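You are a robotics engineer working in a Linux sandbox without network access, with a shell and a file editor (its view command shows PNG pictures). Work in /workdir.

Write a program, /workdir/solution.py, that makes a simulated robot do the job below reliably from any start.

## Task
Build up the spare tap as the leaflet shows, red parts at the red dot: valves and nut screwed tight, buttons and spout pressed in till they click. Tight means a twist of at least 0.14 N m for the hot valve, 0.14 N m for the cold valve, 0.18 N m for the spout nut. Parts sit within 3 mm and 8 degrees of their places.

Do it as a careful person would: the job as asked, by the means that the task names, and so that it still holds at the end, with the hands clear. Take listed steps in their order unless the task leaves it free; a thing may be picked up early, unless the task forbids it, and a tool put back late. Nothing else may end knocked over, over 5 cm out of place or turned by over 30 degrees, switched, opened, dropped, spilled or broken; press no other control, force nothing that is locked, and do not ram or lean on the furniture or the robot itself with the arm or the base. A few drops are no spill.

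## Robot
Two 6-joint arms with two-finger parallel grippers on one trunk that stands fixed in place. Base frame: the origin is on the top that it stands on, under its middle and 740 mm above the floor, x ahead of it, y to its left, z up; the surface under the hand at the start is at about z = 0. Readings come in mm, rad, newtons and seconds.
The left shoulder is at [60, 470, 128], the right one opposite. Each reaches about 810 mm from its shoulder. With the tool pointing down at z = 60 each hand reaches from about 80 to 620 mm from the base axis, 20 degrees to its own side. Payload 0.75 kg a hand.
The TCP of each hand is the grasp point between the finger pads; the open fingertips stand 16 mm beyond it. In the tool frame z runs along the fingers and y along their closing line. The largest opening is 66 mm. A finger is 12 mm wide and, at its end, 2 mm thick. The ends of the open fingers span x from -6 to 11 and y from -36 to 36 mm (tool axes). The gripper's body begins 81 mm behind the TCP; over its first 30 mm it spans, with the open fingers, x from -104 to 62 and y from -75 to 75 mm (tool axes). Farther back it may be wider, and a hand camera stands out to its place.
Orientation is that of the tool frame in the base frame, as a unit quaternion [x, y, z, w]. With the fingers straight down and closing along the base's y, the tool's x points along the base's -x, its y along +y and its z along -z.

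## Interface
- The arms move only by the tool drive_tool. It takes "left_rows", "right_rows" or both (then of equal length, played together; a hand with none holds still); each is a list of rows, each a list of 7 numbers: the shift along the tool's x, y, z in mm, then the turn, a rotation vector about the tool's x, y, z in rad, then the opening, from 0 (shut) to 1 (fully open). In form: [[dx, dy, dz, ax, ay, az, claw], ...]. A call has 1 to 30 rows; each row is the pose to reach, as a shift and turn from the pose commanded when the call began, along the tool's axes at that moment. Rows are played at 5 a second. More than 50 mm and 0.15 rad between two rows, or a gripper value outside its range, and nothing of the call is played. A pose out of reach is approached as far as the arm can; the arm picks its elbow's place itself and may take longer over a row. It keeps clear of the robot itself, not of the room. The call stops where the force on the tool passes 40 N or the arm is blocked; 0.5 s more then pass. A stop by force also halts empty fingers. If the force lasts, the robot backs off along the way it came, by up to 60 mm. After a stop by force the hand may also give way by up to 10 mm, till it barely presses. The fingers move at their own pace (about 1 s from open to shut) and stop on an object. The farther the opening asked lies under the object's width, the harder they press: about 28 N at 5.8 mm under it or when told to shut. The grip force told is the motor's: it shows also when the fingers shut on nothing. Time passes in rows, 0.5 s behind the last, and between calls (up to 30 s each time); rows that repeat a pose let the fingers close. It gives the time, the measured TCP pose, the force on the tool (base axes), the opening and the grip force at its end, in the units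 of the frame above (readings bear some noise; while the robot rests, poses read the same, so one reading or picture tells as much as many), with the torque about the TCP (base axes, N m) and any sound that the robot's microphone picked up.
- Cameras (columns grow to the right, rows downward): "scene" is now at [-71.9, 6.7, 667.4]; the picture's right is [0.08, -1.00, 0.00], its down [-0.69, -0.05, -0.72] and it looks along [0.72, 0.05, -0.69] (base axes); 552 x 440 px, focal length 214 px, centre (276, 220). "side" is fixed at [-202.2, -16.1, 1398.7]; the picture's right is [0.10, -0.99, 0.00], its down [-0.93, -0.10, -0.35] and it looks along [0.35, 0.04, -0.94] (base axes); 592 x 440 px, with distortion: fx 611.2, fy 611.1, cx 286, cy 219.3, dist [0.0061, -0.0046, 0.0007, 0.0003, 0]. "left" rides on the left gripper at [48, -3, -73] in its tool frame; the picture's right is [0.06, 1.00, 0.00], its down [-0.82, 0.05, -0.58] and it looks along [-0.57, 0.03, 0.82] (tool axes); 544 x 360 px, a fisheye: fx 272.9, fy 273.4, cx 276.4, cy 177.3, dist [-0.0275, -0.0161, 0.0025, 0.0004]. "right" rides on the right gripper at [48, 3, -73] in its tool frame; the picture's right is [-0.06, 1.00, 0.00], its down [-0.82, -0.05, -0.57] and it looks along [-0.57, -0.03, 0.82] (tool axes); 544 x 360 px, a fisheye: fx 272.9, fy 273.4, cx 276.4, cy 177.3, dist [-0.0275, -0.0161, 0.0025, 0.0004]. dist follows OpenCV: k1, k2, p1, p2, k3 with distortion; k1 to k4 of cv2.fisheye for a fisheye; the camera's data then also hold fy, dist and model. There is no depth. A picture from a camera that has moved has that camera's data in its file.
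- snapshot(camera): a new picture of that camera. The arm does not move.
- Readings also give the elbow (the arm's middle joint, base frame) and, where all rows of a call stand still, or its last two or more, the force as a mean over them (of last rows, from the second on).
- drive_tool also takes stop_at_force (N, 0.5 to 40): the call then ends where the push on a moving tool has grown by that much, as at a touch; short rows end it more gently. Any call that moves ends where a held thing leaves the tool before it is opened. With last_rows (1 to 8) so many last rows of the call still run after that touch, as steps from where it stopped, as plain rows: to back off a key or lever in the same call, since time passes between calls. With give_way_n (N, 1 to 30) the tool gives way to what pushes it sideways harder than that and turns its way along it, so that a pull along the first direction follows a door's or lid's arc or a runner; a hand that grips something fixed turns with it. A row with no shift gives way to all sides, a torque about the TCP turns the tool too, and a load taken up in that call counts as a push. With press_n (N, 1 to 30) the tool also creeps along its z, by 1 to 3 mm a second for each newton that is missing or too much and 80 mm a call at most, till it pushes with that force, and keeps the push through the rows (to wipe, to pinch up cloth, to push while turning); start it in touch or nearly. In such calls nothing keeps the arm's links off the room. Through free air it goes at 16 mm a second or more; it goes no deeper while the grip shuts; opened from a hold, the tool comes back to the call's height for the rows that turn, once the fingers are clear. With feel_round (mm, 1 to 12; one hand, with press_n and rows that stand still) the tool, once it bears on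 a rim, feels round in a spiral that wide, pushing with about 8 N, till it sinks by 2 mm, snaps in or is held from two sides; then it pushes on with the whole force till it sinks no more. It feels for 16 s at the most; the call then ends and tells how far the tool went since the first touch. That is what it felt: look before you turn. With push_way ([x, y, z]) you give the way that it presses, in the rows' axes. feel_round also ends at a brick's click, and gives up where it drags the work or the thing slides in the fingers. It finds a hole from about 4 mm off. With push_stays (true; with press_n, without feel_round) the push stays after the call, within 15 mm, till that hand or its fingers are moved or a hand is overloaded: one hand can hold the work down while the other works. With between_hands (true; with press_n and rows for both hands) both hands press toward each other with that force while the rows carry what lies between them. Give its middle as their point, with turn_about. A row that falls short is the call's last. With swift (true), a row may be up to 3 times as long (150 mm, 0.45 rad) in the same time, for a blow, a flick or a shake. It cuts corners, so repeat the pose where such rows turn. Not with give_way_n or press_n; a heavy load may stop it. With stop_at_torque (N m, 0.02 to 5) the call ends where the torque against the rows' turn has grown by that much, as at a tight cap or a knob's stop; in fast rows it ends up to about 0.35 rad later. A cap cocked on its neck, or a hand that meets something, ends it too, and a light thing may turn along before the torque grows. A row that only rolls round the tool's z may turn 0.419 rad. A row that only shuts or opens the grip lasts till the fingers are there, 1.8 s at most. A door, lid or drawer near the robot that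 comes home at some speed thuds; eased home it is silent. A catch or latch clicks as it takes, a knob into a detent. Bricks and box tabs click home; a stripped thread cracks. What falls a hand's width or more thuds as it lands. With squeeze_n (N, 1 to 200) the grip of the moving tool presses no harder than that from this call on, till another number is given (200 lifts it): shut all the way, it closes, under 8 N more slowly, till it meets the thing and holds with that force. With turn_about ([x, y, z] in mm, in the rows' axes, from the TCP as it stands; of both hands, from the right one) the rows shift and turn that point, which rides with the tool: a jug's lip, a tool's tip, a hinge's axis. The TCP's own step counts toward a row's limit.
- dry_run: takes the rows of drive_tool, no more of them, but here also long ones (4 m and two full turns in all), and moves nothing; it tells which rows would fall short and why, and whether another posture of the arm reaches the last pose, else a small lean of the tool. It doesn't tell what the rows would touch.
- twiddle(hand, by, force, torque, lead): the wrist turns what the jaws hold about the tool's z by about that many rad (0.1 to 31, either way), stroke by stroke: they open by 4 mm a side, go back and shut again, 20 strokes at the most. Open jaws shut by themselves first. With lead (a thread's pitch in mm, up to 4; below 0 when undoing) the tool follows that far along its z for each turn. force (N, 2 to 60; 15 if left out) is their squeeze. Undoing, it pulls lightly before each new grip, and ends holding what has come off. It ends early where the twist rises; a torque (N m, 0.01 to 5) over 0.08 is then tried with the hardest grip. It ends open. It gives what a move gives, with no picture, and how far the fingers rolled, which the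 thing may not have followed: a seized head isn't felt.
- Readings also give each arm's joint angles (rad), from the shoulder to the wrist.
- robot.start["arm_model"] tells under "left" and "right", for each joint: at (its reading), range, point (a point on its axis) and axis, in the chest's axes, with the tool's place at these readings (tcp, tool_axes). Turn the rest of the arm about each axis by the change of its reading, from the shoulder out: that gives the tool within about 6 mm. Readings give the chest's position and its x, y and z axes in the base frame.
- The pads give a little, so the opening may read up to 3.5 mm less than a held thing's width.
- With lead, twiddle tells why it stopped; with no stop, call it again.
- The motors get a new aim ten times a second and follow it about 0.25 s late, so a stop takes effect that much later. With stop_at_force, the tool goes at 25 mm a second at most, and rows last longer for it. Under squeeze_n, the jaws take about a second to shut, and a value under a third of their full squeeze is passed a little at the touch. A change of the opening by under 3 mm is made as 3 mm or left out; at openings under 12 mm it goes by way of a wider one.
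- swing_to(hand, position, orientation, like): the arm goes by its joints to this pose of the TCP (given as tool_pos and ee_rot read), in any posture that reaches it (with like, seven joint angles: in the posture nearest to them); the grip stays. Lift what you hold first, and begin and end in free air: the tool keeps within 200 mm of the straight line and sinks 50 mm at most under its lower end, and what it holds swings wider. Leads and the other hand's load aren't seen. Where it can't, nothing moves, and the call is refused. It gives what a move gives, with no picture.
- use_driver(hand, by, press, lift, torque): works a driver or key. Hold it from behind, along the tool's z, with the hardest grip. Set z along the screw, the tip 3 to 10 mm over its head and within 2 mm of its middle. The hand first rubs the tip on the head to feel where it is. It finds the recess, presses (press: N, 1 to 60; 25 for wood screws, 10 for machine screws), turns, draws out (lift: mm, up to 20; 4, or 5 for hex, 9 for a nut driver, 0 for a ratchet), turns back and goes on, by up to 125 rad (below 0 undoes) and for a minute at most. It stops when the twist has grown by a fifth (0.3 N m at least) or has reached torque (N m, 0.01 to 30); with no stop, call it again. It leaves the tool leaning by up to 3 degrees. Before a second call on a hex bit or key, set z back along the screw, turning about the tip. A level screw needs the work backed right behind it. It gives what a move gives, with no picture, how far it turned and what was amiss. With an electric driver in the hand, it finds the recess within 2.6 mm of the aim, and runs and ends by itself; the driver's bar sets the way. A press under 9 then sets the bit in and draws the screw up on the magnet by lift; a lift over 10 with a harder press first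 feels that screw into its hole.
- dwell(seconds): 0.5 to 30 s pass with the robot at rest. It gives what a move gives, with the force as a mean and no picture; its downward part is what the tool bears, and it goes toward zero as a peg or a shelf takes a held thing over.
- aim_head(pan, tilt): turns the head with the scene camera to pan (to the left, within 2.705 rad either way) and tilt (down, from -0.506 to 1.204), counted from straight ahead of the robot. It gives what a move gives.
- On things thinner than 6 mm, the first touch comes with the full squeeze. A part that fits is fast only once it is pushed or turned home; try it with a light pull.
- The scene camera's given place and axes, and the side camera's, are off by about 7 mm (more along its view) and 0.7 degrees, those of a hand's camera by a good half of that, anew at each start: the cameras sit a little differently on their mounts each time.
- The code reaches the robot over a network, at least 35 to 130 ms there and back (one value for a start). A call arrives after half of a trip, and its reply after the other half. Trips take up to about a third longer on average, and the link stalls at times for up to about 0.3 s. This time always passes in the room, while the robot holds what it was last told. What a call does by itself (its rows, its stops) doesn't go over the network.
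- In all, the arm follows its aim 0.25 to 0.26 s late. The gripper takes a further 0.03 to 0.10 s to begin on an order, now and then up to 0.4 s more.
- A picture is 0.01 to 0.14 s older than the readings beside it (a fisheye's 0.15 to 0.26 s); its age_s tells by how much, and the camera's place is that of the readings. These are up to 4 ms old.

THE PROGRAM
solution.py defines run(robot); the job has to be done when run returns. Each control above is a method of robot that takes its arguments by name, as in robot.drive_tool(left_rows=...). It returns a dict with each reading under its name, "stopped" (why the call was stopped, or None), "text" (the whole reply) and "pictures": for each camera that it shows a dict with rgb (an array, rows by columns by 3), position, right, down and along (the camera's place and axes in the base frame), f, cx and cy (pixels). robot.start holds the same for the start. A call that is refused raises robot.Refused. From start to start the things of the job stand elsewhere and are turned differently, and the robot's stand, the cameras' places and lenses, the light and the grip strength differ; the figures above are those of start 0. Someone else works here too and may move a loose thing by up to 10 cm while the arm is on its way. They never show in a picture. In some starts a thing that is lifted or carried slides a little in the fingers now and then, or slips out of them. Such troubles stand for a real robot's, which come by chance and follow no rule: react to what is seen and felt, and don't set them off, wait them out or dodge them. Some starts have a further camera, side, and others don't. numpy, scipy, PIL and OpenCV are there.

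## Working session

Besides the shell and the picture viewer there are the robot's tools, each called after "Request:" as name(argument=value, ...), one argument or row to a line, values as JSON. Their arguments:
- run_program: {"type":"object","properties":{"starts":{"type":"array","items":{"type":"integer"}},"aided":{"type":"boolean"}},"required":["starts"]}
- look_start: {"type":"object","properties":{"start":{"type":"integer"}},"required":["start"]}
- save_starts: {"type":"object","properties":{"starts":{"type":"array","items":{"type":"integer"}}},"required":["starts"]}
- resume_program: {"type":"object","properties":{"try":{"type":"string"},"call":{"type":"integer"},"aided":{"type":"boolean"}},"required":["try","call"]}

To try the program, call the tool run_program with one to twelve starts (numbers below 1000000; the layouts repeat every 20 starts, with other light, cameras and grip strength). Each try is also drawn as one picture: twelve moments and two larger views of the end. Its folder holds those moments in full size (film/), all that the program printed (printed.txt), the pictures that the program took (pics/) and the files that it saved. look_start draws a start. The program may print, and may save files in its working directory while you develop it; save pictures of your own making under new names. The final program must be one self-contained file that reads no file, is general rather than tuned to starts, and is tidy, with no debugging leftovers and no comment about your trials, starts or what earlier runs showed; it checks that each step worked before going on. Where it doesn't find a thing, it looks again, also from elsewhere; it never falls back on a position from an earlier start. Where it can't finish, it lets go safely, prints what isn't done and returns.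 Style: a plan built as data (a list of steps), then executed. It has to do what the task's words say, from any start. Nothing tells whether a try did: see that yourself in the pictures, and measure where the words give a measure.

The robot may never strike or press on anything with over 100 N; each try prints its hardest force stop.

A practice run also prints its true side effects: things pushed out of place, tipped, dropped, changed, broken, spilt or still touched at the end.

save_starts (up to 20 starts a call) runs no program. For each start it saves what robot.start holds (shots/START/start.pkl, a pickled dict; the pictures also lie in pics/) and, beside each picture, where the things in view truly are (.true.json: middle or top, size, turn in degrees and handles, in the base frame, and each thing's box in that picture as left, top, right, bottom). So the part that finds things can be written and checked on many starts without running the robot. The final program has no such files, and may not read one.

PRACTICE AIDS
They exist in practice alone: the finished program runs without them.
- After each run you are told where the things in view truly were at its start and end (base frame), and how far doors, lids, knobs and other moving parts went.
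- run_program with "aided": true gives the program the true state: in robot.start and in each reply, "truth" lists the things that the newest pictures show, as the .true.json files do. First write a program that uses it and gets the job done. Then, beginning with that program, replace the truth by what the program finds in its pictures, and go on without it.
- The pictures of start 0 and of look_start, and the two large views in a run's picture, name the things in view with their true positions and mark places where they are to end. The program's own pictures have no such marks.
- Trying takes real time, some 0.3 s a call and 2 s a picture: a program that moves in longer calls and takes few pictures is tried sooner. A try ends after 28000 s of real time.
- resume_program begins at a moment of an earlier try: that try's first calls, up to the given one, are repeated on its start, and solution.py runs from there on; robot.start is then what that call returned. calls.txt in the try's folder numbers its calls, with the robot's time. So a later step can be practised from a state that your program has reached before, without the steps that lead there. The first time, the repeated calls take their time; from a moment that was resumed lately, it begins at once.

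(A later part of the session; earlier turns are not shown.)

```bash
cd /workdir && ls && ls dev src && wc -l src/*.py && cat dev/devfoot.py && cat dev/b.sh
```

```text
__pycache__
dev
pics
runs
shots
solution.py
src
start0
tl.py
v
dev:
L.pkl
P1.pkl
acc.py
acc2.py
b.sh
b1.py
base0.py
build.sh
cl.py
devfoot.py
ed.py
eyes0.pkl
eyes1.pkl
f0.py
f1.py
f2.py
fing0.py
fing1.py
fing2.py
fing3.py
fr0.py
fr1.py
geo.py
hand0.py
hand1.py
jl.py
jl2.py
jl3.py
jl4.py
jl5.py
jl6.py
jl7.py
kin0.py
kin1.py
kit0.py
kit1.py
lib.py
m1.py
m2.py
m3.py
m4.py
mock.py
mont.py
n1.py
n2.py
n3.py
off.py
old
old2
old3
old4
old5
ov0.py
p.sh
plan0.py
plan1.py
plan2.py
plan3.py
plot.py
q0.py
q1.py
q2.py
s0.py
slides.py
sp0.py
stiff.py
stiff2.py
t.py
t.sh
trl.py
vl.py
vm.py
vp.py
x1.py
x10.py
x11.py
x12.py
x13.py
x14.py
x15.py
x16.py
x17.py
x18.py
x19.py
x2.py
x20.py
x21.py
x22.py
x23.py
x24.py
x25.py
x26.py
x3.py
x4.py
x5.py
x6.py
x7.py
x8.py
x9.py
y1.py
y2.py
yd.py

src:
a_geometry.py
b_picture.py
c_kit.py
d_arm.py
e_bench.py
f_room.py
g_finding.py
h_skills.py
y_plan.py
   281 src/a_geometry.py
   206 src/b_picture.py
   106 src/c_kit.py
   328 src/d_arm.py
   160 src/e_bench.py
    83 src/f_room.py
   200 src/g_finding.py
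   680 src/h_skills.py
    63 src/y_plan.py
  2107 total


# ======================= development only =======================
import pickle, os, time, copy, sys, traceback
np.set_printoptions(precision=1, suppress=True, linewidth=200)
VERB = [1]; NL = [0]; RECS = []; LOG = []
def say(*a):
    LOG.append(' '.join(str(x) for x in a))
    if RECS: open('trace.txt', 'a').write(LOG[-1] + '\n')
class Rec:
    """robot proxy that logs all calls"""
    def __init__(s, robot, start=None):
        s._r = robot; s.start = start or robot.start; s.Refused = robot.Refused; s.calls = 0; s.log = []; s.truth = robot.start.get('truth'); s.t = 0; s.shot = robot.start['pictures'].get('left'); s.known = {}; RECS.append(s)
    def __getattr__(s, name):
        f = getattr(s._r, name)
        def call(**kw):
            t0 = time.time(); r = f(**kw); s.calls += 1; r['wall'] = time.time() - t0
            s.log.append((name, kw, {k: v for k, v in r.items() if k not in ('pictures', 'text')}))
            if 'truth' in r: s.truth = r['truth']
            if 't' in r: s.t = r['t']
            if name == 'snapshot': s.shot = r['pictures'][kw['camera']]
            extra = [l for l in r.get('text', '').split('\n') if name != 'snapshot' and l and not l.startswith(('t:', 'left', 'right', 'chest', 'head pan', 'stops so far'))]
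            if extra or r.get('stopped'): say(f'   [{s.calls} {name}] ' + ' | '.join(extra))
            return r
        return call
ARMF = ('joints', 'width', 'mount', 'aim', 'opening', 'droop', 'adrift', 'clicked', 'force', 'torque')
def state_of(b):
    return dict(flags=[(t.placed, t.lost) for t in b.things], homes=[t.home for t in b.things], things=[(t.kind, t.colour, t.place.copy(), t.doubt.copy(), t.holder and t.holder.side, t.match) for t in b.things], stands={i: b.things.index(t.stand) for i, t in enumerate(b.things) if t.stand},
                arms={k: {f: copy.deepcopy(getattr(a, f)) for f in ARMF} for k, a in b.arms.items()},
                cal=(b.calibration.base.copy(), b.calibration.state.copy(), b.calibration.doubt.copy()))
def set_state(b, st):
    b.things = []
    for kind, colour, place, doubt, holder, seen in st['things']:
        t = Thing(kind, place.copy(), doubt.copy(), colour); t.holder = holder and b.arms[holder]; t.match = seen; b.things.append(t)
    b.board, b.body = b.things[:2]
    for t, h in zip(b.things, st.get('homes') or [t.place for t in b.things]): t.home = h
    for t, h in zip(b.things, st.get('flags', [])): t.placed, t.lost = h
    for i, k in st.get('stands', {}).items(): b.things[i].stand = b.things[k]
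    for k, a in b.arms.items():
        for f in ARMF: setattr(a, f, copy.deepcopy(st['arms'][k].get(f, False)))
    b.calibration.base, b.calibration.state, b.calibration.doubt = (x.copy() for x in st['cal'])
_look = Bench.look
FOCUS = [None]
NAMES = {'jumper': 'jumper', 'washer': 'washer', 'valve': 't valve|d valve', 'seal': 'seal', 'nut': 'nut', 'shroud': 'shroud', 'head': 'head', 'button': 'button', 'spout': 'neck'}
HALF = {'jumper': 17.6, 'washer': 1.1, 'valve': 34.6, 'seal': 1.8, 'nut': 9.2, 'shroud': 17.2, 'head': 9.1, 'button': 5.7}
def true_of(b, part, truth=None, origin=None):
    """nearest true thing of that kind: centre in the board's frame, yaw, tilt"""
    truth = truth or b.robot.truth
    if not truth: return None
    origin = ORIGIN[0] if origin is None else origin
    c = [(np.array(t['centre']) - origin, t['yaw'], t['tilt']) for t in truth if any(n in t['name'] for n in NAMES[part.kind].split('|'))]
    return min(c, key=lambda x: np.linalg.norm(x[0] - part.where()[:3, 3]), default=None)
ORIGIN = [np.zeros(3)]
def look(self, arm, picture=None, **kw):
    if picture is not None and self.robot.calls == 0: self.robot.shot = self.robot.start['pictures'][arm.side]
    picture = picture or self.snapshot(arm)
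    before = state_of(self); e0 = arm.tool(); t0 = time.process_time()
    s = _look(self, arm, picture, **kw)
    d = step_to(e0, arm.tool()); p = FOCUS[0]
    shot = dict(self.robot.shot); ok, shot['rgb'] = cv2.imencode('.png', picture.rgb)
    pickle.dump(dict(shot=shot, side=arm.side, before=before, after=state_of(self), eye=picture.eye, match=s.match, truth=self.robot.truth, call=self.robot.calls, origin=ORIGIN[0],
                     focus=self.things.index(p) if p in self.things else None, matches={self.things.index(t): (m, s.samples[t]) for t, m in s.matches.items()}), open(f'L{NL[0]:03d}.pkl', 'wb'))
    line = f'  L{NL[0]} {arm.side[0]} c{self.robot.calls} m{s.match:.2f} corr{d[:3]} F{arm.force} cpu{time.process_time()-t0:.1f}'
    if p is not None:
        W = p.where(); t = true_of(self, p)
        line += f' | {p.kind} m{s.matches.get(p, 0):.2f}/{s.samples.get(p, 0)} at{W[:3,3]} tilt{np.degrees(W[:2,2])} yaw{np.degrees(heading(W[:3,0])):.0f}'
        if p.holder: line += f' hand{p.place[:3,3]}'
        if t: line += f' true{t[0] - Z * HALF.get(p.kind, 0)} {t[1]} {t[2]}'
    say(line); NL[0] += 1
    return s
Bench.look = look
def traced(cls, name, show=lambda *a, **k: ''):
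    f = getattr(cls, name)
    def g(self, *a, **k):
        r = f(self, *a, **k); say(f'    {name}', show(self, r, *a, **k)); return r
    setattr(cls, name, g)
def yaw_of(T): return np.degrees(heading(-T[:3, 0]))
traced(Arm, 'jaws', lambda s, r, *a, **k: f'{a[0]} -> {s.width} grip {s.robot.log[-1][2][s.side + "_gripper_force"]}')
traced(Arm, 'trim', lambda s, r, g, p, *a, **k: f'{r} c{s.robot.calls} miss{s.miss(g, p)[:3]}')
traced(Arm, 'peck', lambda s, r, st, p, *a, **k: f'c{s.robot.calls} step{st[:3]} -> {apply(s.tool(), p)} F{s.force}')
traced(Arm, 'roll', lambda s, r, a, *x, **k: f'{a:.3f} q{s.joints[5]:.3f} twist {s.twist():.2f} w{s.width} F{s.force}')
traced(Arm, 'bear', lambda s, r, f, p: f'{f[2]:.0f} F{s.force} T{10*s.torque} at{apply(s.tool(), p)} w{s.width}')
traced(Fitter, 'travel', lambda s, r, g: f'{s.arm.side[0]} c{s.arm.robot.calls} to{g[:3,3]} yaw{yaw_of(g):.0f} miss{s.arm.miss(g, Z)[:3]} elbow{s.arm.joints[2]:.2f}')
def down(p, yaw=0): return pose(p, rot(Z * np.radians(yaw)) @ DOWN)
def lean(p, yaw, tilt): return pose(p, rot(Z * np.radians(yaw)) @ rot(-Y * np.radians(tilt)) @ DOWN)
def pack(p): return {k: (cv2.imencode('.png', v)[1] if k == 'rgb' else v) for k, v in p.shot.items()}, p.eye
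def unpack(shot, eye):
    p = Picture({**shot, 'rgb': cv2.imdecode(shot['rgb'], 1)}); p.eye = eye; return p
_pinit = Picture.__init__
def pinit(self, shot): _pinit(self, shot); self.shot = shot
Picture.__init__ = pinit
traced(Fitter, 'inspect', lambda s, r, part, *a: f'{r} {part.kind} at{apply(part.place, Z * HALF.get(part.kind, 0))} tilt{np.degrees(tilt_of(part.place)):.0f} m{LASTF[0].match:.2f}/{LASTF[0].samples:.0f} true{true_of(s.bench, part)}')
_fits = fits_near; LASTF = [0]
def fits_near(*a):
    r = _fits(*a); LASTF[0] = r[0]; return r
traced(Fitter, 'choose_hand', lambda s, r, *a, **k: f'{r[0]:.0f} {r[1].side}' + (f' lean{np.degrees(angle_between(r[2].tool[:3, 2], -Z)):.0f} spare{r[2].spare} own{r[2].cost:.0f}' if r[2] else ''))
traced(Fitter, 'free_spot', lambda s, r, *a: f'{r[:3, 3]} tilt{np.degrees(tilt_of(r)):.0f}')
def checkpoint(f, name, spare, hot, part=None):
    b = f.bench; gone = part is not None and part not in b.things
    if gone: b.things.append(part)
    st = state_of(b); st.update(calls=b.robot.calls, start={k: v for k, v in b.robot.start.items()}, NL=NL[0], origin=ORIGIN[0], arm=f.arm and f.arm.side, hold=f.hold and tuple(f.hold),
        spare=[b.things.index(t) for t in spare], hot=hot, part=b.things.index(part) if part else None, first=[pack(p) for p in f.first_round])
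    if gone: b.things.remove(part)
    st['start']['pictures'] = {k: v for k, v in st['start']['pictures'].items() if k != 'side'}
    pickle.dump(st, open(f'ck_{name}.pkl', 'wb')); say('checkpoint', name, 'after call', b.robot.calls)
def restore(robot, path):
    st = pickle.load(open(path, 'rb'))
    f = Fitter(Rec(robot, st['start'])); b = f.bench; set_state(b, st); b.robot.calls = st['calls']; NL[0] = st['NL']; ORIGIN[0] = st['origin']
    f.arm = st['arm'] and b.arms[st['arm']]; f.hold = st.get('hold') and Hold(*st['hold']); f.first_round = [unpack(*p) for p in st.get('first', [])]
    return f, [b.things[i] for i in st['spare']], st['hot'], st['part'] and b.things[st['part']]
_print = print
def print(*a): say('PRINT', *a); _print(f'c{RECS[-1].calls}' if RECS else '', *a)
real_run = run
def run(robot):
    t0 = time.time()
    try: experiment(robot)
    except Exception: print(traceback.format_exc()[-500:].replace('^', '').replace('~', ''))
    finally:
        print('wall', round(time.time() - t0), 'cpu', round(time.process_time()))
        if RECS: pickle.dump(RECS[-1].log, open('log.pkl', 'wb'))
#!/bin/bash
# usage: dev/b.sh dev/yN.py ["(run, checkpoint[, last])"]
cd /workdir
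cat src/[a-y]_*.py dev/devfoot.py $1 > solution.py
echo "import glob; RESUME = ${2:-None}" >> solution.py
python3 -m py_compile solution.py
```

```bash
cd /workdir && cat src/h_skills.py
```

```text
# ---------------------------------------------------------------------------
# Handling the parts
# ---------------------------------------------------------------------------

# How a part is held: the fingertips' height over its foot, the width that the jaws read, their
# squeeze, and the place of its axis along the tool's x.
Hold = namedtuple("Hold", "tip width squeeze offset", defaults=(200, 2.4))
HOLDS = {
    "jumper": Hold(26, 6.5), "washer": Hold(-3, 28), "valve": Hold(29, 19.5, offset=1.2), "seal": Hold(-3, 24.5, 5),
    "nut": Hold(5, 35, 14, 1.2), "shroud": Hold(18, 37), "head": Hold(4, 23.3, offset=3.2), "button": Hold(2.5, 16.6),
    "spout": Hold(100, 15.5)}

# How a part goes in, as heights of its foot over the body's: what it has to clear, the stages
# on its way down, and where it ends.
Fit = namedtuple("Fit", "top stages seat")
FITS = {
    "jumper": Fit(58, (51.5, 43, 36), 36), "washer": Fit(71, (58.1,), 56), "valve": Fit(71, (66.5, 55), 48.3),
    "seal": Fit(64, (64,), 62.3), "nut": Fit(66, (58.5,), 53), "shroud": Fit(117.5, (79, 72, 58), 58),
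    "head": Fit(117.5, (113, 106.5, 92), 92), "button": Fit(117.5, (112.5,), 111),
    "spout": Fit(71.5, (66.5, 57, 47, 39.5), 34.8)}
RINGS = {"washer": 1.3, "seal": 0.7}  # mm that a seated ring may be off its port's middle

# A thread's pitch, the hold for the last twist, that twist in N m, and the most that it grows by in a rad.
Thread = namedtuple("Thread", "pitch hold twist stiffness")
THREADS = {"valve": Thread(1.75, Hold(15.5, 24, offset=1.2), 0.23, 2),
           "nut": Thread(1.5, Hold(5, 35, offset=1.2), 0.3, 7)}

# A grip: the tool's pose in the part's frame, from where in that frame the hand comes, how much
# wider than the part it opens, and how much worse than the usual one the grip is.
Grip = namedtuple("Grip", "tool approach hold spare cost", defaults=(20, 0))
LEANS = np.radians(np.arange(-180, 180, 10))
HEAD_BY_ITS_ENDS = Hold(7, 56.5)
CRAMPED = 300  # the cost of a grip from which on the part is better moved first
OFFSETS = np.array([(x, y, 0) for x in np.linspace(-3, 3, 25) for y in np.linspace(-3, 3, 25)])


def nearness(spot, reach):
    return np.exp(-0.5 * ((OFFSETS[:, :2] - spot) ** 2).sum(1) / reach ** 2)


def grip_from_above(kind, yaw, hold=None, lean=0.0):
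    hold = hold or HOLDS[kind]
    tool = pose((hold.tip + 6) * Z, rot(yaw * Z) @ rot(lean * Y) @ DOWN) @ pose([-hold.offset, 0, 6 - TIP])
    return Grip(tool, Z * max(SKINS[kind][:, 2].max() - hold.tip + 14, 30), hold)


def grounded(part, grips):
    """Those grips that can come straight down on the part as it lies, raised so that the fingertips clear the ground."""
    heights, up = apply(part.place, part.skin)[:, 2], part.place[2, :3]
    on_stand = part.stand and np.linalg.norm((part.place - part.stand.place)[:2, 3]) < 4
    for grip in grips:
        for spare in (20, 9):
            tips = apply(part.place @ grip.tool, fingertips(grip.hold.width + spare))[:, 2].min()
            rise = max(heights.min() - (4 if on_stand else 0.5) - tips, 0)
            if rise < 5 and up @ grip.tool[:3, 2] < -0.6:
                yield Grip(pose(rise * up) @ grip.tool, up * max(heights.max() - tips + 14, 30), grip.hold, spare,
                           grip.cost + 6 * rise ** 2 + 4 * (20 - spare))


def stem_grips():
    """Grips on the spout's stem that keep the hand off its bend, best from behind it."""
    grips = []
    for yaw in YAWS:
        for rank, lean in enumerate(np.radians([-20, -30, 35, 50, 65, 80])):
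            tool = pose(HOLDS["spout"].tip * Z, rot(yaw * Z) @ rot(lean * Y) @ DOWN) @ pose([-2, 0, -5])
            points = apply(inverse(tool), SKINS["spout"])
            if (hand_gaps(points[points[:, 2] < -25], HOLDS["spout"].width) > -2).all():
                cost = 60 * rank + 40 * abs(yaw - np.pi)
                grips.append(Grip(tool, -45 * unit(tool[:3, 2] * [1, 1, 0]), HOLDS["spout"], cost=cost))
    return grips


def outlet_grips():
    """Grips from above across the spout's bend, where it slopes down to the outlet."""
    point = SPOUT_BEND * (rot(-2.5 * Y) @ X - X) + SPOUT_STEM * Z
    tools = [pose(point, rot(lean * Y) @ rot(yaw * Z) @ DOWN) for yaw in (0, np.pi) for lean in (0, -0.4, -0.8)]
    return [Grip(tool @ pose([-2, 0, -5]), 45 * Z, HOLDS["spout"]._replace(squeeze=12), spare=50) for tool in tools]


def bend_grip(side):
    """A grip on the spout's bend from one side, with the fingers closing in its plane and the camera over them."""
    outward, downward = rot(-0.7 * Y) @ X, rot(-0.7 * Y) @ -Z
    pointing, closing = np.cos(1.3) * downward - np.sin(1.3) * side * Y, -side * outward
    tool = pose(SPOUT_BEND * (outward - X) + SPOUT_STEM * Z, np.c_[np.cross(closing, pointing), closing, pointing])
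    return Grip(tool @ pose([-2, 0, -5]), 45 * side * Y, HOLDS["spout"])


def carrying_grips(part):
    kind = part.kind
    if kind == "spout":
        grips = stem_grips()
        return grips if tilt_of(part.place) < 0.3 else list(grounded(part, grips))
    leans, yaws = (0, 0.3) if kind in ("jumper", "shroud", "button") else (0,), YAWS[3::6] if kind == "head" else YAWS
    return list(grounded(part, [grip_from_above(kind, yaw, lean=lean) for lean in leans for yaw in yaws]))


def turning_grips(part):
    """Grips from all sides. The nearer they come to the usual ones, the more upright the part can be set down."""
    ways = [(yaw, None, lean) for yaw in heading(part.place[2]) + YAWS for lean in LEANS if part.kind != "spout"]
    if part.kind == "head":
        ways = [(yaw, HEAD_BY_ITS_ENDS, lean) for yaw in YAWS[::6] for lean in LEANS]
        ways += [(yaw, None, lean) for yaw in YAWS[3::6] for lean in (-0.35, 0, 0.35)]
    return list(grounded(part, [grip_from_above(part.kind, *way)._replace(cost=300 * abs(way[2])) for way in ways]))


class Fitter:
    def __init__(self, robot):
        self.bench = Bench(robot)
        self.arm = self.hold = None
        self.first_round = []
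        self.chance = np.random.default_rng(1)

    # -- getting about

    def room(self, arm=None, but=None):
        return Room(self.bench.things, arm or self.arm, but)

    def rest(self):
        side = self.arm.leftward
        return self.bench.calibration.stand() @ pose([200, 340 * side, 240], rot(-0.7 * side * Z) @ DOWN)

    def travel(self, goal):
        """Goes to a pose; by way of the arm's rest if there is no free way otherwise."""
        room, opening, pace = self.room(), *((self.arm.width, 18) if self.load() else (self.arm.opening, 30))
        path = room.route(goal, opening, pace)
        detour = None if path else room.route(self.rest(), opening, pace)
        if detour:
            self.arm.follow(detour)
            path = room.route(goal, opening, pace)
        if not path:
            raise Setback(f"the {self.arm.side} hand finds no free way")
        self.arm.follow(path)

    def use(self, arm):
        if self.arm not in (None, arm):
            self.travel(self.rest())
        self.arm = arm

    def watch(self, part, least=FAIR_MATCH):
        """Looks, and makes sure that the part is where it is thought to be."""
        self.bench.look(self.arm)
        if part.match < least and not part.placed:
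            raise Lost(f"the {part.kind} isn't where it was")

    def watch_load(self, part):
        """Looks at the held part, which may have slid or swung in the fingers."""
        sighting = self.bench.look(self.arm)
        frame, axis = sighting.frame(part), np.r_[part.place[:3, 2], 0, 0, 0]
        doubt = part.loosened(spread([0.5, 0.1, 0.5], [8 if part.kind in RINGS else 1, 8, 2]) + 9 * np.outer(axis, axis))
        find = locate([sighting.picture], part.solids, frame @ part.place,
                      turning(frame) @ doubt @ turning(frame).T, sighting.scenery(part))
        if find.match > part.match + 0.05:
            part.place, part.doubt, part.match = inverse(frame) @ find.place, part.doubt + doubt / 25, find.match
        if part.match < FAINT_MATCH:
            raise Lost(f"the {part.kind} doesn't show in the fingers")

    def spot(self, port, height=0.0, yaw=0.0):
        return self.bench.body.place @ pose([0, port, height], rot(yaw * Z))

    # -- finding

    def hover(self, spot, view, yaws):
        """Brings the handier hand to a view of a spot, turned by one of the yaws. Tells whether it got there."""
        choices = [(np.inf, None, None)]
        for arm in self.bench.arms.values():
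            room = self.room(arm)
            for rank, (rise, yaw) in enumerate(product((0, 30, 60), yaws)):
                tool = spot @ pose(rise * Z, rot(yaw * arm.leftward * Z)) @ view
                if room.gaps(tool, FULL_OPENING).min() > 8:
                    cost = 12 * rank - arm.leftward * spot[1, 3] / 2 + 20 * (arm is not self.arm)
                    choices.append((cost + room.awkwardness([tool], FULL_OPENING), arm, tool))
        cost, arm, tool = min(choices, key=lambda choice: choice[0])
        if cost < np.inf:
            self.use(arm)
            arm.opening = FULL_OPENING
            self.travel(tool)
        return cost < np.inf

    def approach(self, part, yaws, turn=0.0):
        """Brings a hand to where it sees the part well: from above or, if it is tall, from the side."""
        top = np.r_[apply(part.place, part.middle)[:2], apply(part.place, part.skin)[:, 2].max()]
        return self.hover(pose(top, rot(turn * Z)), SIDE_VIEW if top[2] > 150 else CLOSE_UP, yaws)

    def look_round(self):
        spots = ROUND * [1, self.arm.leftward if self.arm else -1, 1]
        sightings = [self.bench.look(self.arm) for spot in spots if self.hover(pose(spot), OVERVIEW, (0, -0.4))]
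        pictures = [sighting.picture for sighting in sightings if sighting.match > FAIR_MATCH]
        if not pictures:
            raise Setback("the hands' pictures don't show the board")
        return pictures

    def inspect(self, part, places, port=None):
        """Looks closely, from several sides, whether a part is near one of these places; if so, it joins the things."""
        things, pictures = self.bench.things, []
        part.place = places[0]
        for yaws in ((0.7, 0.3), (-0.3, 0), (-1.3, -0.9)):
            things.append(part)
            try:
                there = self.approach(part, yaws)
            finally:
                things.remove(part)
            pictures += [self.bench.look(self.arm).picture] if there else []
        find = fits_near(pictures, part, places, scenery_of(things))[0]
        part.place = flipped(part, find.place) if part.kind in RINGS and find.place[2, 2] < 0 else find.place
        part.doubt = 4 * find.doubt
        if len(pictures) > 1 and find.match > (FAINT_MATCH if port is not None and self.sits(part, port) else FAIR_MATCH):
            things.append(part)
        return part in things

    def pick_out(self, pictures, parts):
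        """Looks for standing parts of one kind, closely where the pictures leave a doubt. Tells which it found."""
        things, kind = self.bench.things, parts[0].kind
        finds = candidates(pictures, parts[0], things)[:len(parts) + 3]
        for find in finds:
            colour = colour_at(pictures, kind, find.place, things)
            part = next((part for part in parts if part not in things and part.colour == colour), None)
            if part and evidence(find) > max([SURE] + [1.8 * evidence(rival) for rival in finds[len(parts):]]):
                part.place, part.doubt = weigh(pictures, part, find.place, things).place, find.doubt
                things.append(part)
            elif part and not taken(find.place, things):
                self.inspect(part, [step @ find.place for step in AROUND])
        return [part for part in parts if part in things]

    def survey(self, parts):
        """Finds all parts, and the port with the red dot."""
        things, pictures = self.bench.things, self.first_round
        for arm in self.bench.arms.values():
            self.bench.look(arm, Picture(self.bench.robot.start["pictures"][arm.side]))
        for _ in range(3):
            pictures[:] = self.look_round()
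            for kind in FINDING_ORDER:
                missing = [part for part in parts if part.kind == kind and part not in things]
                for part in self.pick_out(pictures, missing) if missing else ():
                    part.home = part.place
                    if kind in STANDS and part.place[2, 3] > STANDS[kind].rest - 4:
                        part.stand = Thing(f"{kind} stand", pose(part.place[:3, 3] * [1, 1, 0]), spread(1, 1))
                        things.append(part.stand)
            if all(part in things for part in parts):
                left, right = (redness(pictures, "dot", self.spot(side * DOT_Y), things) for side in (1, -1))
                return np.sign(left - right) * PORT_Y
        raise Setback("no sight of the " + ", ".join(sorted({part.kind for part in parts if part not in things})))

    def find_again(self, part, port):
        """Searches for a lost part. Till it is found, the hands keep clear of its last place."""
        things, last = self.bench.things, part.place
        pictures = self.look_round()
        things.remove(part)
        try:
            for picture in pictures:
                picture.compare(min(self.first_round, key=lambda first: np.linalg.norm(first.eye - picture.eye)))
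                discount(picture, [thing for thing in things if thing.kind not in FIXTURES])
            seat = self.spot(port, FITS[part.kind].stages[-1], self.yaw_of(part))
            for places in leads(pictures, part, seat, things, self.chance):
                if self.inspect(part, places, port):
                    part.lost, part.placed = False, self.sits(part, port)
                    return
            raise Lost(f"no sight of the {part.kind}")
        finally:
            if part.lost:
                part.place = last
                things.append(part)

    # -- taking and letting go

    def best_spot(self, arm, part, port, in_hand):
        """The part's yaw at which the hand has most room to put it in, and the cost of that."""
        fit, room = FITS[part.kind], self.room(arm, but=part)
        yaws = YAWS[::6] if part.kind == "head" else YAWS
        costs = [room.awkwardness([self.spot(port, height, yaw) @ inverse(in_hand) for height in (fit.top + 10, fit.stages[-1])],
                                  HOLDS[part.kind].width + 9) + 20 * abs(wrap(yaw)) * (part.kind == "spout") for yaw in yaws]
        return yaws[np.argmin(costs)], min(costs)

    def best_grip(self, arm, part, grips, onward=()):
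        """The grip with which the arm best takes the part and holds it at some further places, and its cost."""
        def cost(grip):
            tools = [part.place @ pose(share * grip.approach) @ grip.tool for share in (0, 0.5, 1, 1.5)]
            tools += [place @ pose(share * grip.approach) @ grip.tool for place in onward for share in (0, 1)]
            opening = min(grip.hold.width + grip.spare, FULL_OPENING)
< truncated lines 281-375 >
...t_go(part, 50 * Z)

    def let_go(self, part, away):
        """Opens the fingers a little and draws them away by this step."""
        if part.holder:
            part.hand_to(None)
        self.arm.release(self.arm.width + 9)
        self.arm.move(pose(away) @ self.arm.tool(), pace=12)

    # -- setbacks

    def load(self):
        return next((thing for thing in self.bench.things if thing.holder), None)

    def back_off(self):
        """Keeps what is still held, lets go of anything else, and raises the hand."""
        arm, part = self.arm, self.load()
        arm.jaws(arm.opening)
        if part and abs(arm.width - self.hold.width) > 3:
            part.hand_to(None)
            part.lost = True
        arm.release(0 if self.load() else arm.width + 9)
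        room = self.room()
        arm.move(room.above(arm.tool(), max(CROSSING, room.lowest(arm.tool()) + 25)), pace=12)

    def recover(self, part, port, lost):
        """Makes ready for a new try. A part that was placed is first looked for in its port."""
        if lost and not part.holder:
            part.lost, part.placed = not part.placed, False
        self.back_off()
        if part.lost:
            self.find_again(part, port)

    def withdraw(self, after_setback):
        """Puts back what is still held, and takes the hand away from the work."""
        if self.arm:
            if after_setback:
                self.back_off()
            if self.load():
                self.put_down(self.load(), self.load().home)
            self.travel(self.rest())

    # -- putting in

    def misfit(self, part, port, height=0.0):
        """How far the part's foot is beside and above a height in a port, in mm, and how far it is askew, in degrees."""
        place = inverse(self.spot(port, height)) @ part.where()
        turn = abs(wrap(heading(place[:3, 0]), np.pi / 2)) * (part.kind == "head")
        return np.hypot(*place[:2, 3]), place[2, 3], np.degrees(max(tilt_of(place), turn))

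    def sits(self, part, port, height=None, within=3.0):
        """Whether the part is in its port by itself, as deep as it goes unpressed or down to the given height."""
        beside, above, askew = self.misfit(part, port, height or FITS[part.kind].stages[-1])
        return not part.holder and max(beside, above, askew / 2.3) < within and above > -15

    def bring(self, part, port):
        """Fetches the part and holds it over its port. Tells the yaw that it is to go in with."""
        if not part.holder:
            self.fetch(part, port)
        fit = FITS[part.kind]
        yaw, _ = self.best_spot(self.arm, part, port, part.place)
        self.travel(self.spot(port, fit.top + 14, yaw) @ inverse(part.place))
        self.watch_load(part)
        over = min(fit.stages[0] + 11, fit.top + 7)
        self.arm.move(*[self.spot(port, height, yaw) @ inverse(part.place) for height in (fit.top + 7, over)], pace=10)
        self.watch_load(part)
        return yaw

    def put_in(self, part, port):
        """Brings the part down into its port, stage by stage; it is still held at the end. Where it catches,
        it is lifted and set down where the way in is then most likely to be."""
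        yaw, stages = self.bring(part, port), FITS[part.kind].stages
        arm, chances, offset = self.arm, nearness(0, 0.8), np.zeros(3)
        for height in stages:
            for attempt in range(14):
                foot, before, offset = part.place[:3, 3], offset, OFFSETS[chances.argmax()]
                step = arm.miss(self.spot(port, height - 1) @ pose(before, rot(yaw * Z)) @ inverse(part.place), foot)
                step[3:] *= height == stages[0]
                if attempt:
                    step = step * [0.6, 0.6, 0, 0.3, 0.3, 0.3] + np.r_[np.clip(arm.force[2] / 4 - 1.5, -1.5, 1.5) * Z, 0, 0, 0]
                rise = 14 if height == stages[0] else 11 if attempt else -step[2]
                arm.peck(step + np.r_[offset - before, 0, 0, 0], foot, rise)
                if attempt % 3 == 1 or height == stages[-1]:
                    self.watch_load(part)
                reached = (inverse(self.spot(port, height)) @ part.where())[:3, 3]
                if reached[2] < 1.8:
                    chances = chances * nearness(reached[:2], 1.0)
                    break
                chances = chances * (1 - 0.6 * nearness(reached[:2], 0.6))
            else:
                raise Setback(f"the {part.kind} doesn't go in")
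        part.placed = True

    def check(self, part, port, height):
        """Looks whether the part sits in its port."""
        part.place = self.spot(port, height, self.yaw_of(part))
        part.doubt = spread([1, 1, 1.5], [1.5, 1.5, 12])
        self.watch(part, FAINT_MATCH)
        if not self.sits(part, port, height, within=2.2):
            raise Setback("the {} sits {:.1f} mm beside and {:.1f} mm above its place, {:.0f} degrees askew".format(
                part.kind, *self.misfit(part, port, height)))

    def lay_in(self, part, port):
        if not self.sits(part, port, within=2.2):
            self.put_in(part, port)
            self.let_go(part, grip_from_above(part.kind, 0).approach)
            self.check(part, port, FITS[part.kind].stages[-1])

    # -- rings

    def drop_ring(self, part, port):
        """Lets the ring go with the fingertips just over the port's rim."""
        yaw, rim = self.bring(part, port), FITS[part.kind].stages[0]
        for within in (1.5, 0.4):
            goal = self.spot(port, 0, yaw) @ inverse(part.place)
            self.arm.trim(raised(goal, rim + 1.7 - self.room().lowest(goal)), part.place[:3, 3], within, leeway=within + 0.4)
            self.watch_load(part)
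        self.let_go(part, 30 * Z)

    def view_ring(self, part, port):
        """Looks from two sides at a ring that lies on its port."""
        part.place = self.spot(port, FITS[part.kind].seat)
        part.doubt = spread([2, 2, 0.5], [2, 2, 1])
        self.bench.look(self.arm)
        seen, yaw = part.match > FAINT_MATCH, heading((inverse(part.place) @ self.arm.tool())[:3, 0])
        grip, _ = self.best_grip(self.arm, part, [grip_from_above(part.kind, yaw + turn) for turn in (-1.7, -1.3, 1.3, 1.7)])
        self.travel(part.place @ pose(grip.approach) @ grip.tool)
        self.watch(part, 0 if seen else FAINT_MATCH)

    def centre_ring(self, part, port):
        """Pushes a ring that lies on the rim to the port's middle, with fingers that close on that middle."""
        arm, hold, middle = self.arm, HOLDS[part.kind], self.spot(port, FITS[part.kind].stages[0] + 1)
        aside = (inverse(middle) @ part.place)[:2, 3]
        yaw, part.place = heading(aside) + np.pi / 2, middle
        grip, _ = self.best_grip(arm, part, [grip_from_above(part.kind, yaw + turn) for turn in (0, np.pi)])
        arm.opening = hold.width + 10 + 2 * np.linalg.norm(aside)
        self.travel(middle @ pose(8 * Z) @ grip.tool)
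        self.bench.look(arm)
        arm.trim(middle @ grip.tool, np.array([hold.offset, 0, TIP]), 0.5, leeway=0.6)
        arm.jaws(2 * part.skin[:, 0].max())
        self.let_go(part, 30 * Z)

    def lay_ring(self, part, port):
        if part.holder or self.misfit(part, port)[0] > 9:
            self.drop_ring(part, port)
        for slack in (1, 1.1, 1.25, 1.4, 1.6):
            self.view_ring(part, port)
            if self.misfit(part, port)[0] < slack * RINGS[part.kind]:
                return
            self.centre_ring(part, port)
        raise Setback(f"the {part.kind} doesn't sink into its seat")

    # -- screwing

    def free_rolls(self, part, opening):
        """How far the open hand can roll back and on from where it is, in rad."""
        room, tool, reach = self.room(but=part), self.arm.tool(), []
        least = min(room.gaps(tool, opening).min(), 6) - 3
        for way in (-1, 1):
            angles = np.arange(0, 2.85 - way * self.arm.rolled(), 0.1)
            tight = [room.gaps(tool @ pose(axes=rot(way * angle * Z)), opening).min() < least for angle in angles]
            reach.append(way * 0.1 * max(np.argmax(tight + [True]) - 1, 0))
        return reach

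    def regrip(self, part, port, hold, most):
        """Lets go of a screwed part, rolls back and takes it again. Tells the twist that the wrist's friction shows."""
        arm = self.arm
        arm.release(max(hold.width, arm.width) + 12)
        arm.roll(max(self.free_rolls(part, arm.width)[0], -most))
        friction = abs(arm.twist())
        part.place = self.spot(port, (inverse(self.spot(port)) @ part.place)[2, 3], heading(part.place[:3, 0]))
        part.doubt = spread([0.3, 0.3, 1.0], [0.3, 0.3, 20])
        self.watch(part, FAINT_MATCH)
        yaw = heading((inverse(part.place) @ arm.tool())[:3, 1]) - np.pi / 2
        self.close_on(part, grip_from_above(part.kind, yaw, hold), 0.8)
        return friction

    def tighten(self, part, port):
        """Twists on in small steps. Tells whether the part withstood the whole twist three times running."""
        thread, arm, withstood = THREADS[part.kind], self.arm, 0
        goal = thread.twist + self.regrip(part, port, thread.hold, most=1.5)
        end = arm.rolled() + min(self.free_rolls(part, arm.width)[1], 1.5)
        for _ in range(60):
            arm.roll(max(goal + 0.08 - max(arm.twist(), 0), 0.01) / thread.stiffness)
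            withstood = withstood + 1 if arm.twist() >= goal else 0
            if withstood == 3 or arm.rolled() > end:
                break
        return withstood == 3

    def screw_in(self, part, port):
        thread, fit = THREADS[part.kind], FITS[part.kind]
        if self.sits(part, port):
            self.take(part, self.choose_hand(part, carrying_grips(part)))
        else:
            self.put_in(part, port)
            part.hand_to(None)
        arm, friction = self.arm, 0.05
        for _ in range(16):
            start, angle = arm.rolled(), self.free_rolls(part, arm.width)[1]
            stopped = arm.roll(angle, angle * thread.pitch / (2 * np.pi), rate=0.25, stop_at_torque=0.12)
            turned = arm.rolled() - start
            part.place = part.place @ pose(-Z * turned * thread.pitch / (2 * np.pi), rot(-turned * Z))
            if (stopped or arm.twist() > friction + 0.11) and self.tighten(part, port):
                break
            friction = self.regrip(part, port, HOLDS[part.kind], most=6)
        else:
            raise Setback(f"the {part.kind} doesn't come tight")
        self.let_go(part, grip_from_above(part.kind, 0, thread.hold).approach)
        self.check(part, port, fit.seat)

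    # -- pressing

    def clicked(self):
        """Whether something has clicked since the last part was picked up."""
        return any(arm.clicked for arm in self.bench.arms.values())

    def press(self, point):
        """Presses down harder and harder with a point of the tool's frame, till something clicks."""
        arm, start = self.arm, self.arm.tool()
        for force in np.arange(4, 36, 1.5):
            arm.bear(force * Z, point, start)
            if self.clicked() or np.linalg.norm(arm.miss(start, point)[:3]) > 9:
                break
        for share in (0.5, 0.1, 0):
            arm.bear(share * force * Z, point, arm.tool())

    def press_button(self, part, port):
        self.lay_in(part, port)
        arm, tips = self.arm, np.array([3.2, 0, TIP])
        top = part.place @ pose(part.skin[:, 2].max() * Z)
        goal = pose(top[:3, 3], rot(Z * heading(-arm.tool()[:3, 0])) @ DOWN) @ pose(-tips)
        arm.jaws(0, squeeze_n=200)
        arm.move(raised(goal, 25), raised(goal, 8), pace=8)
        for height in (6, 3, -2):
            arm.peck(arm.miss(raised(goal, height), tips), tips)
        self.press(tips)
        arm.move(raised(arm.tool(), 25), pace=12)
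        arm.jaws(40)
        if not self.clicked():
            raise Setback("the button doesn't click")

    # -- the spout

    def yaw_of(self, part):
        return heading((inverse(self.bench.body.place) @ part.place)[:3, 0])

    def loose_spout(self, port, yaw):
        """The spout's place in its port before it is pressed: it leans toward its outlet."""
        return self.spot(port, FITS["spout"].seat + 1, yaw) @ nudge(np.r_[0, 0, 0, -0.04 * Y], 20 * Z)

    def view_spout(self, part, port):
        """Looks at the loose spout from a slant, where its shine misleads least."""
        if not self.approach(part, (-0.85, 0.85, -2.3, 2.3), self.yaw_of(part)):
            raise Setback("no hand gets a view of the spout")
        play = part.doubt = spread([0.5, 0.5, 1.5], [1, 1, 8])
        part.place = self.loose_spout(port, self.yaw_of(part))
        sighting = self.bench.look(self.arm)
        if part.match < FAIR_MATCH:
            places, scenery = [self.loose_spout(port, yaw) for yaw in YAWS], sighting.scenery(part)
            finds = [locate([sighting.picture], part.solids, place, play, scenery) for place in places]
            part.place = max(finds, key=evidence).place
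            self.watch(part, FAINT_MATCH + 0.02)

    def leave_spout(self, part):
        self.let_go(part, -45 * unit(self.arm.tool()[:3, 2] * [1, 1, 0]))

    def swivel(self, part, port):
        """Leads the loose spout toward the front between the fingers, which then close on it there."""
        yaw = self.yaw_of(part)
        for goal in (0, yaw / 2):
            places = [self.loose_spout(port, angle) for angle in np.linspace(yaw, goal, 16)]
            cost, arm, grip = choice = self.choose_hand(part, outlet_grips(), onward=places[3::3])
            if cost < CRAMPED:
                break
        self.take(part, choice)
        arm.jaws(arm.width + 4)
        arm.move(*[place @ grip.tool for place in places[1:]])
        part.place, part.doubt = places[-1], rough_doubt(part.kind)
        self.bench.look(arm)
        part.place = self.loose_spout(port, goal)
        arm.trim(part.place @ grip.tool, PADS, 0.6, leeway=1.5)
        arm.jaws(0)
        arm.jaws(arm.width + 12)
        self.let_go(part, grip.approach)

    def fit_spout(self, part, port):
        if not self.sits(part, port, within=5):
            self.put_in(part, port)
            self.leave_spout(part)
        self.view_spout(part, port)
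        for _ in range(5):
            self.swivel(part, port)
            self.view_spout(part, port)
            if abs(self.yaw_of(part)) < np.radians(5):
                break
        else:
            raise Setback("the spout doesn't turn to the front")
        part.place = self.loose_spout(port, 0)
        self.take(part, self.choose_hand(part, [bend_grip(1), bend_grip(-1)]))
        upright = self.spot(port, (inverse(self.spot(port)) @ part.place)[2, 3], self.yaw_of(part))
        self.arm.move(upright @ inverse(part.place) @ self.arm.tool(), pace=3)
        part.place = upright
        self.press(apply(inverse(self.arm.tool()), [*upright[:2, 3], self.arm.tool()[2, 3]]))
        self.leave_spout(part)
        if not self.clicked():
            raise Setback("the spout doesn't click")
```

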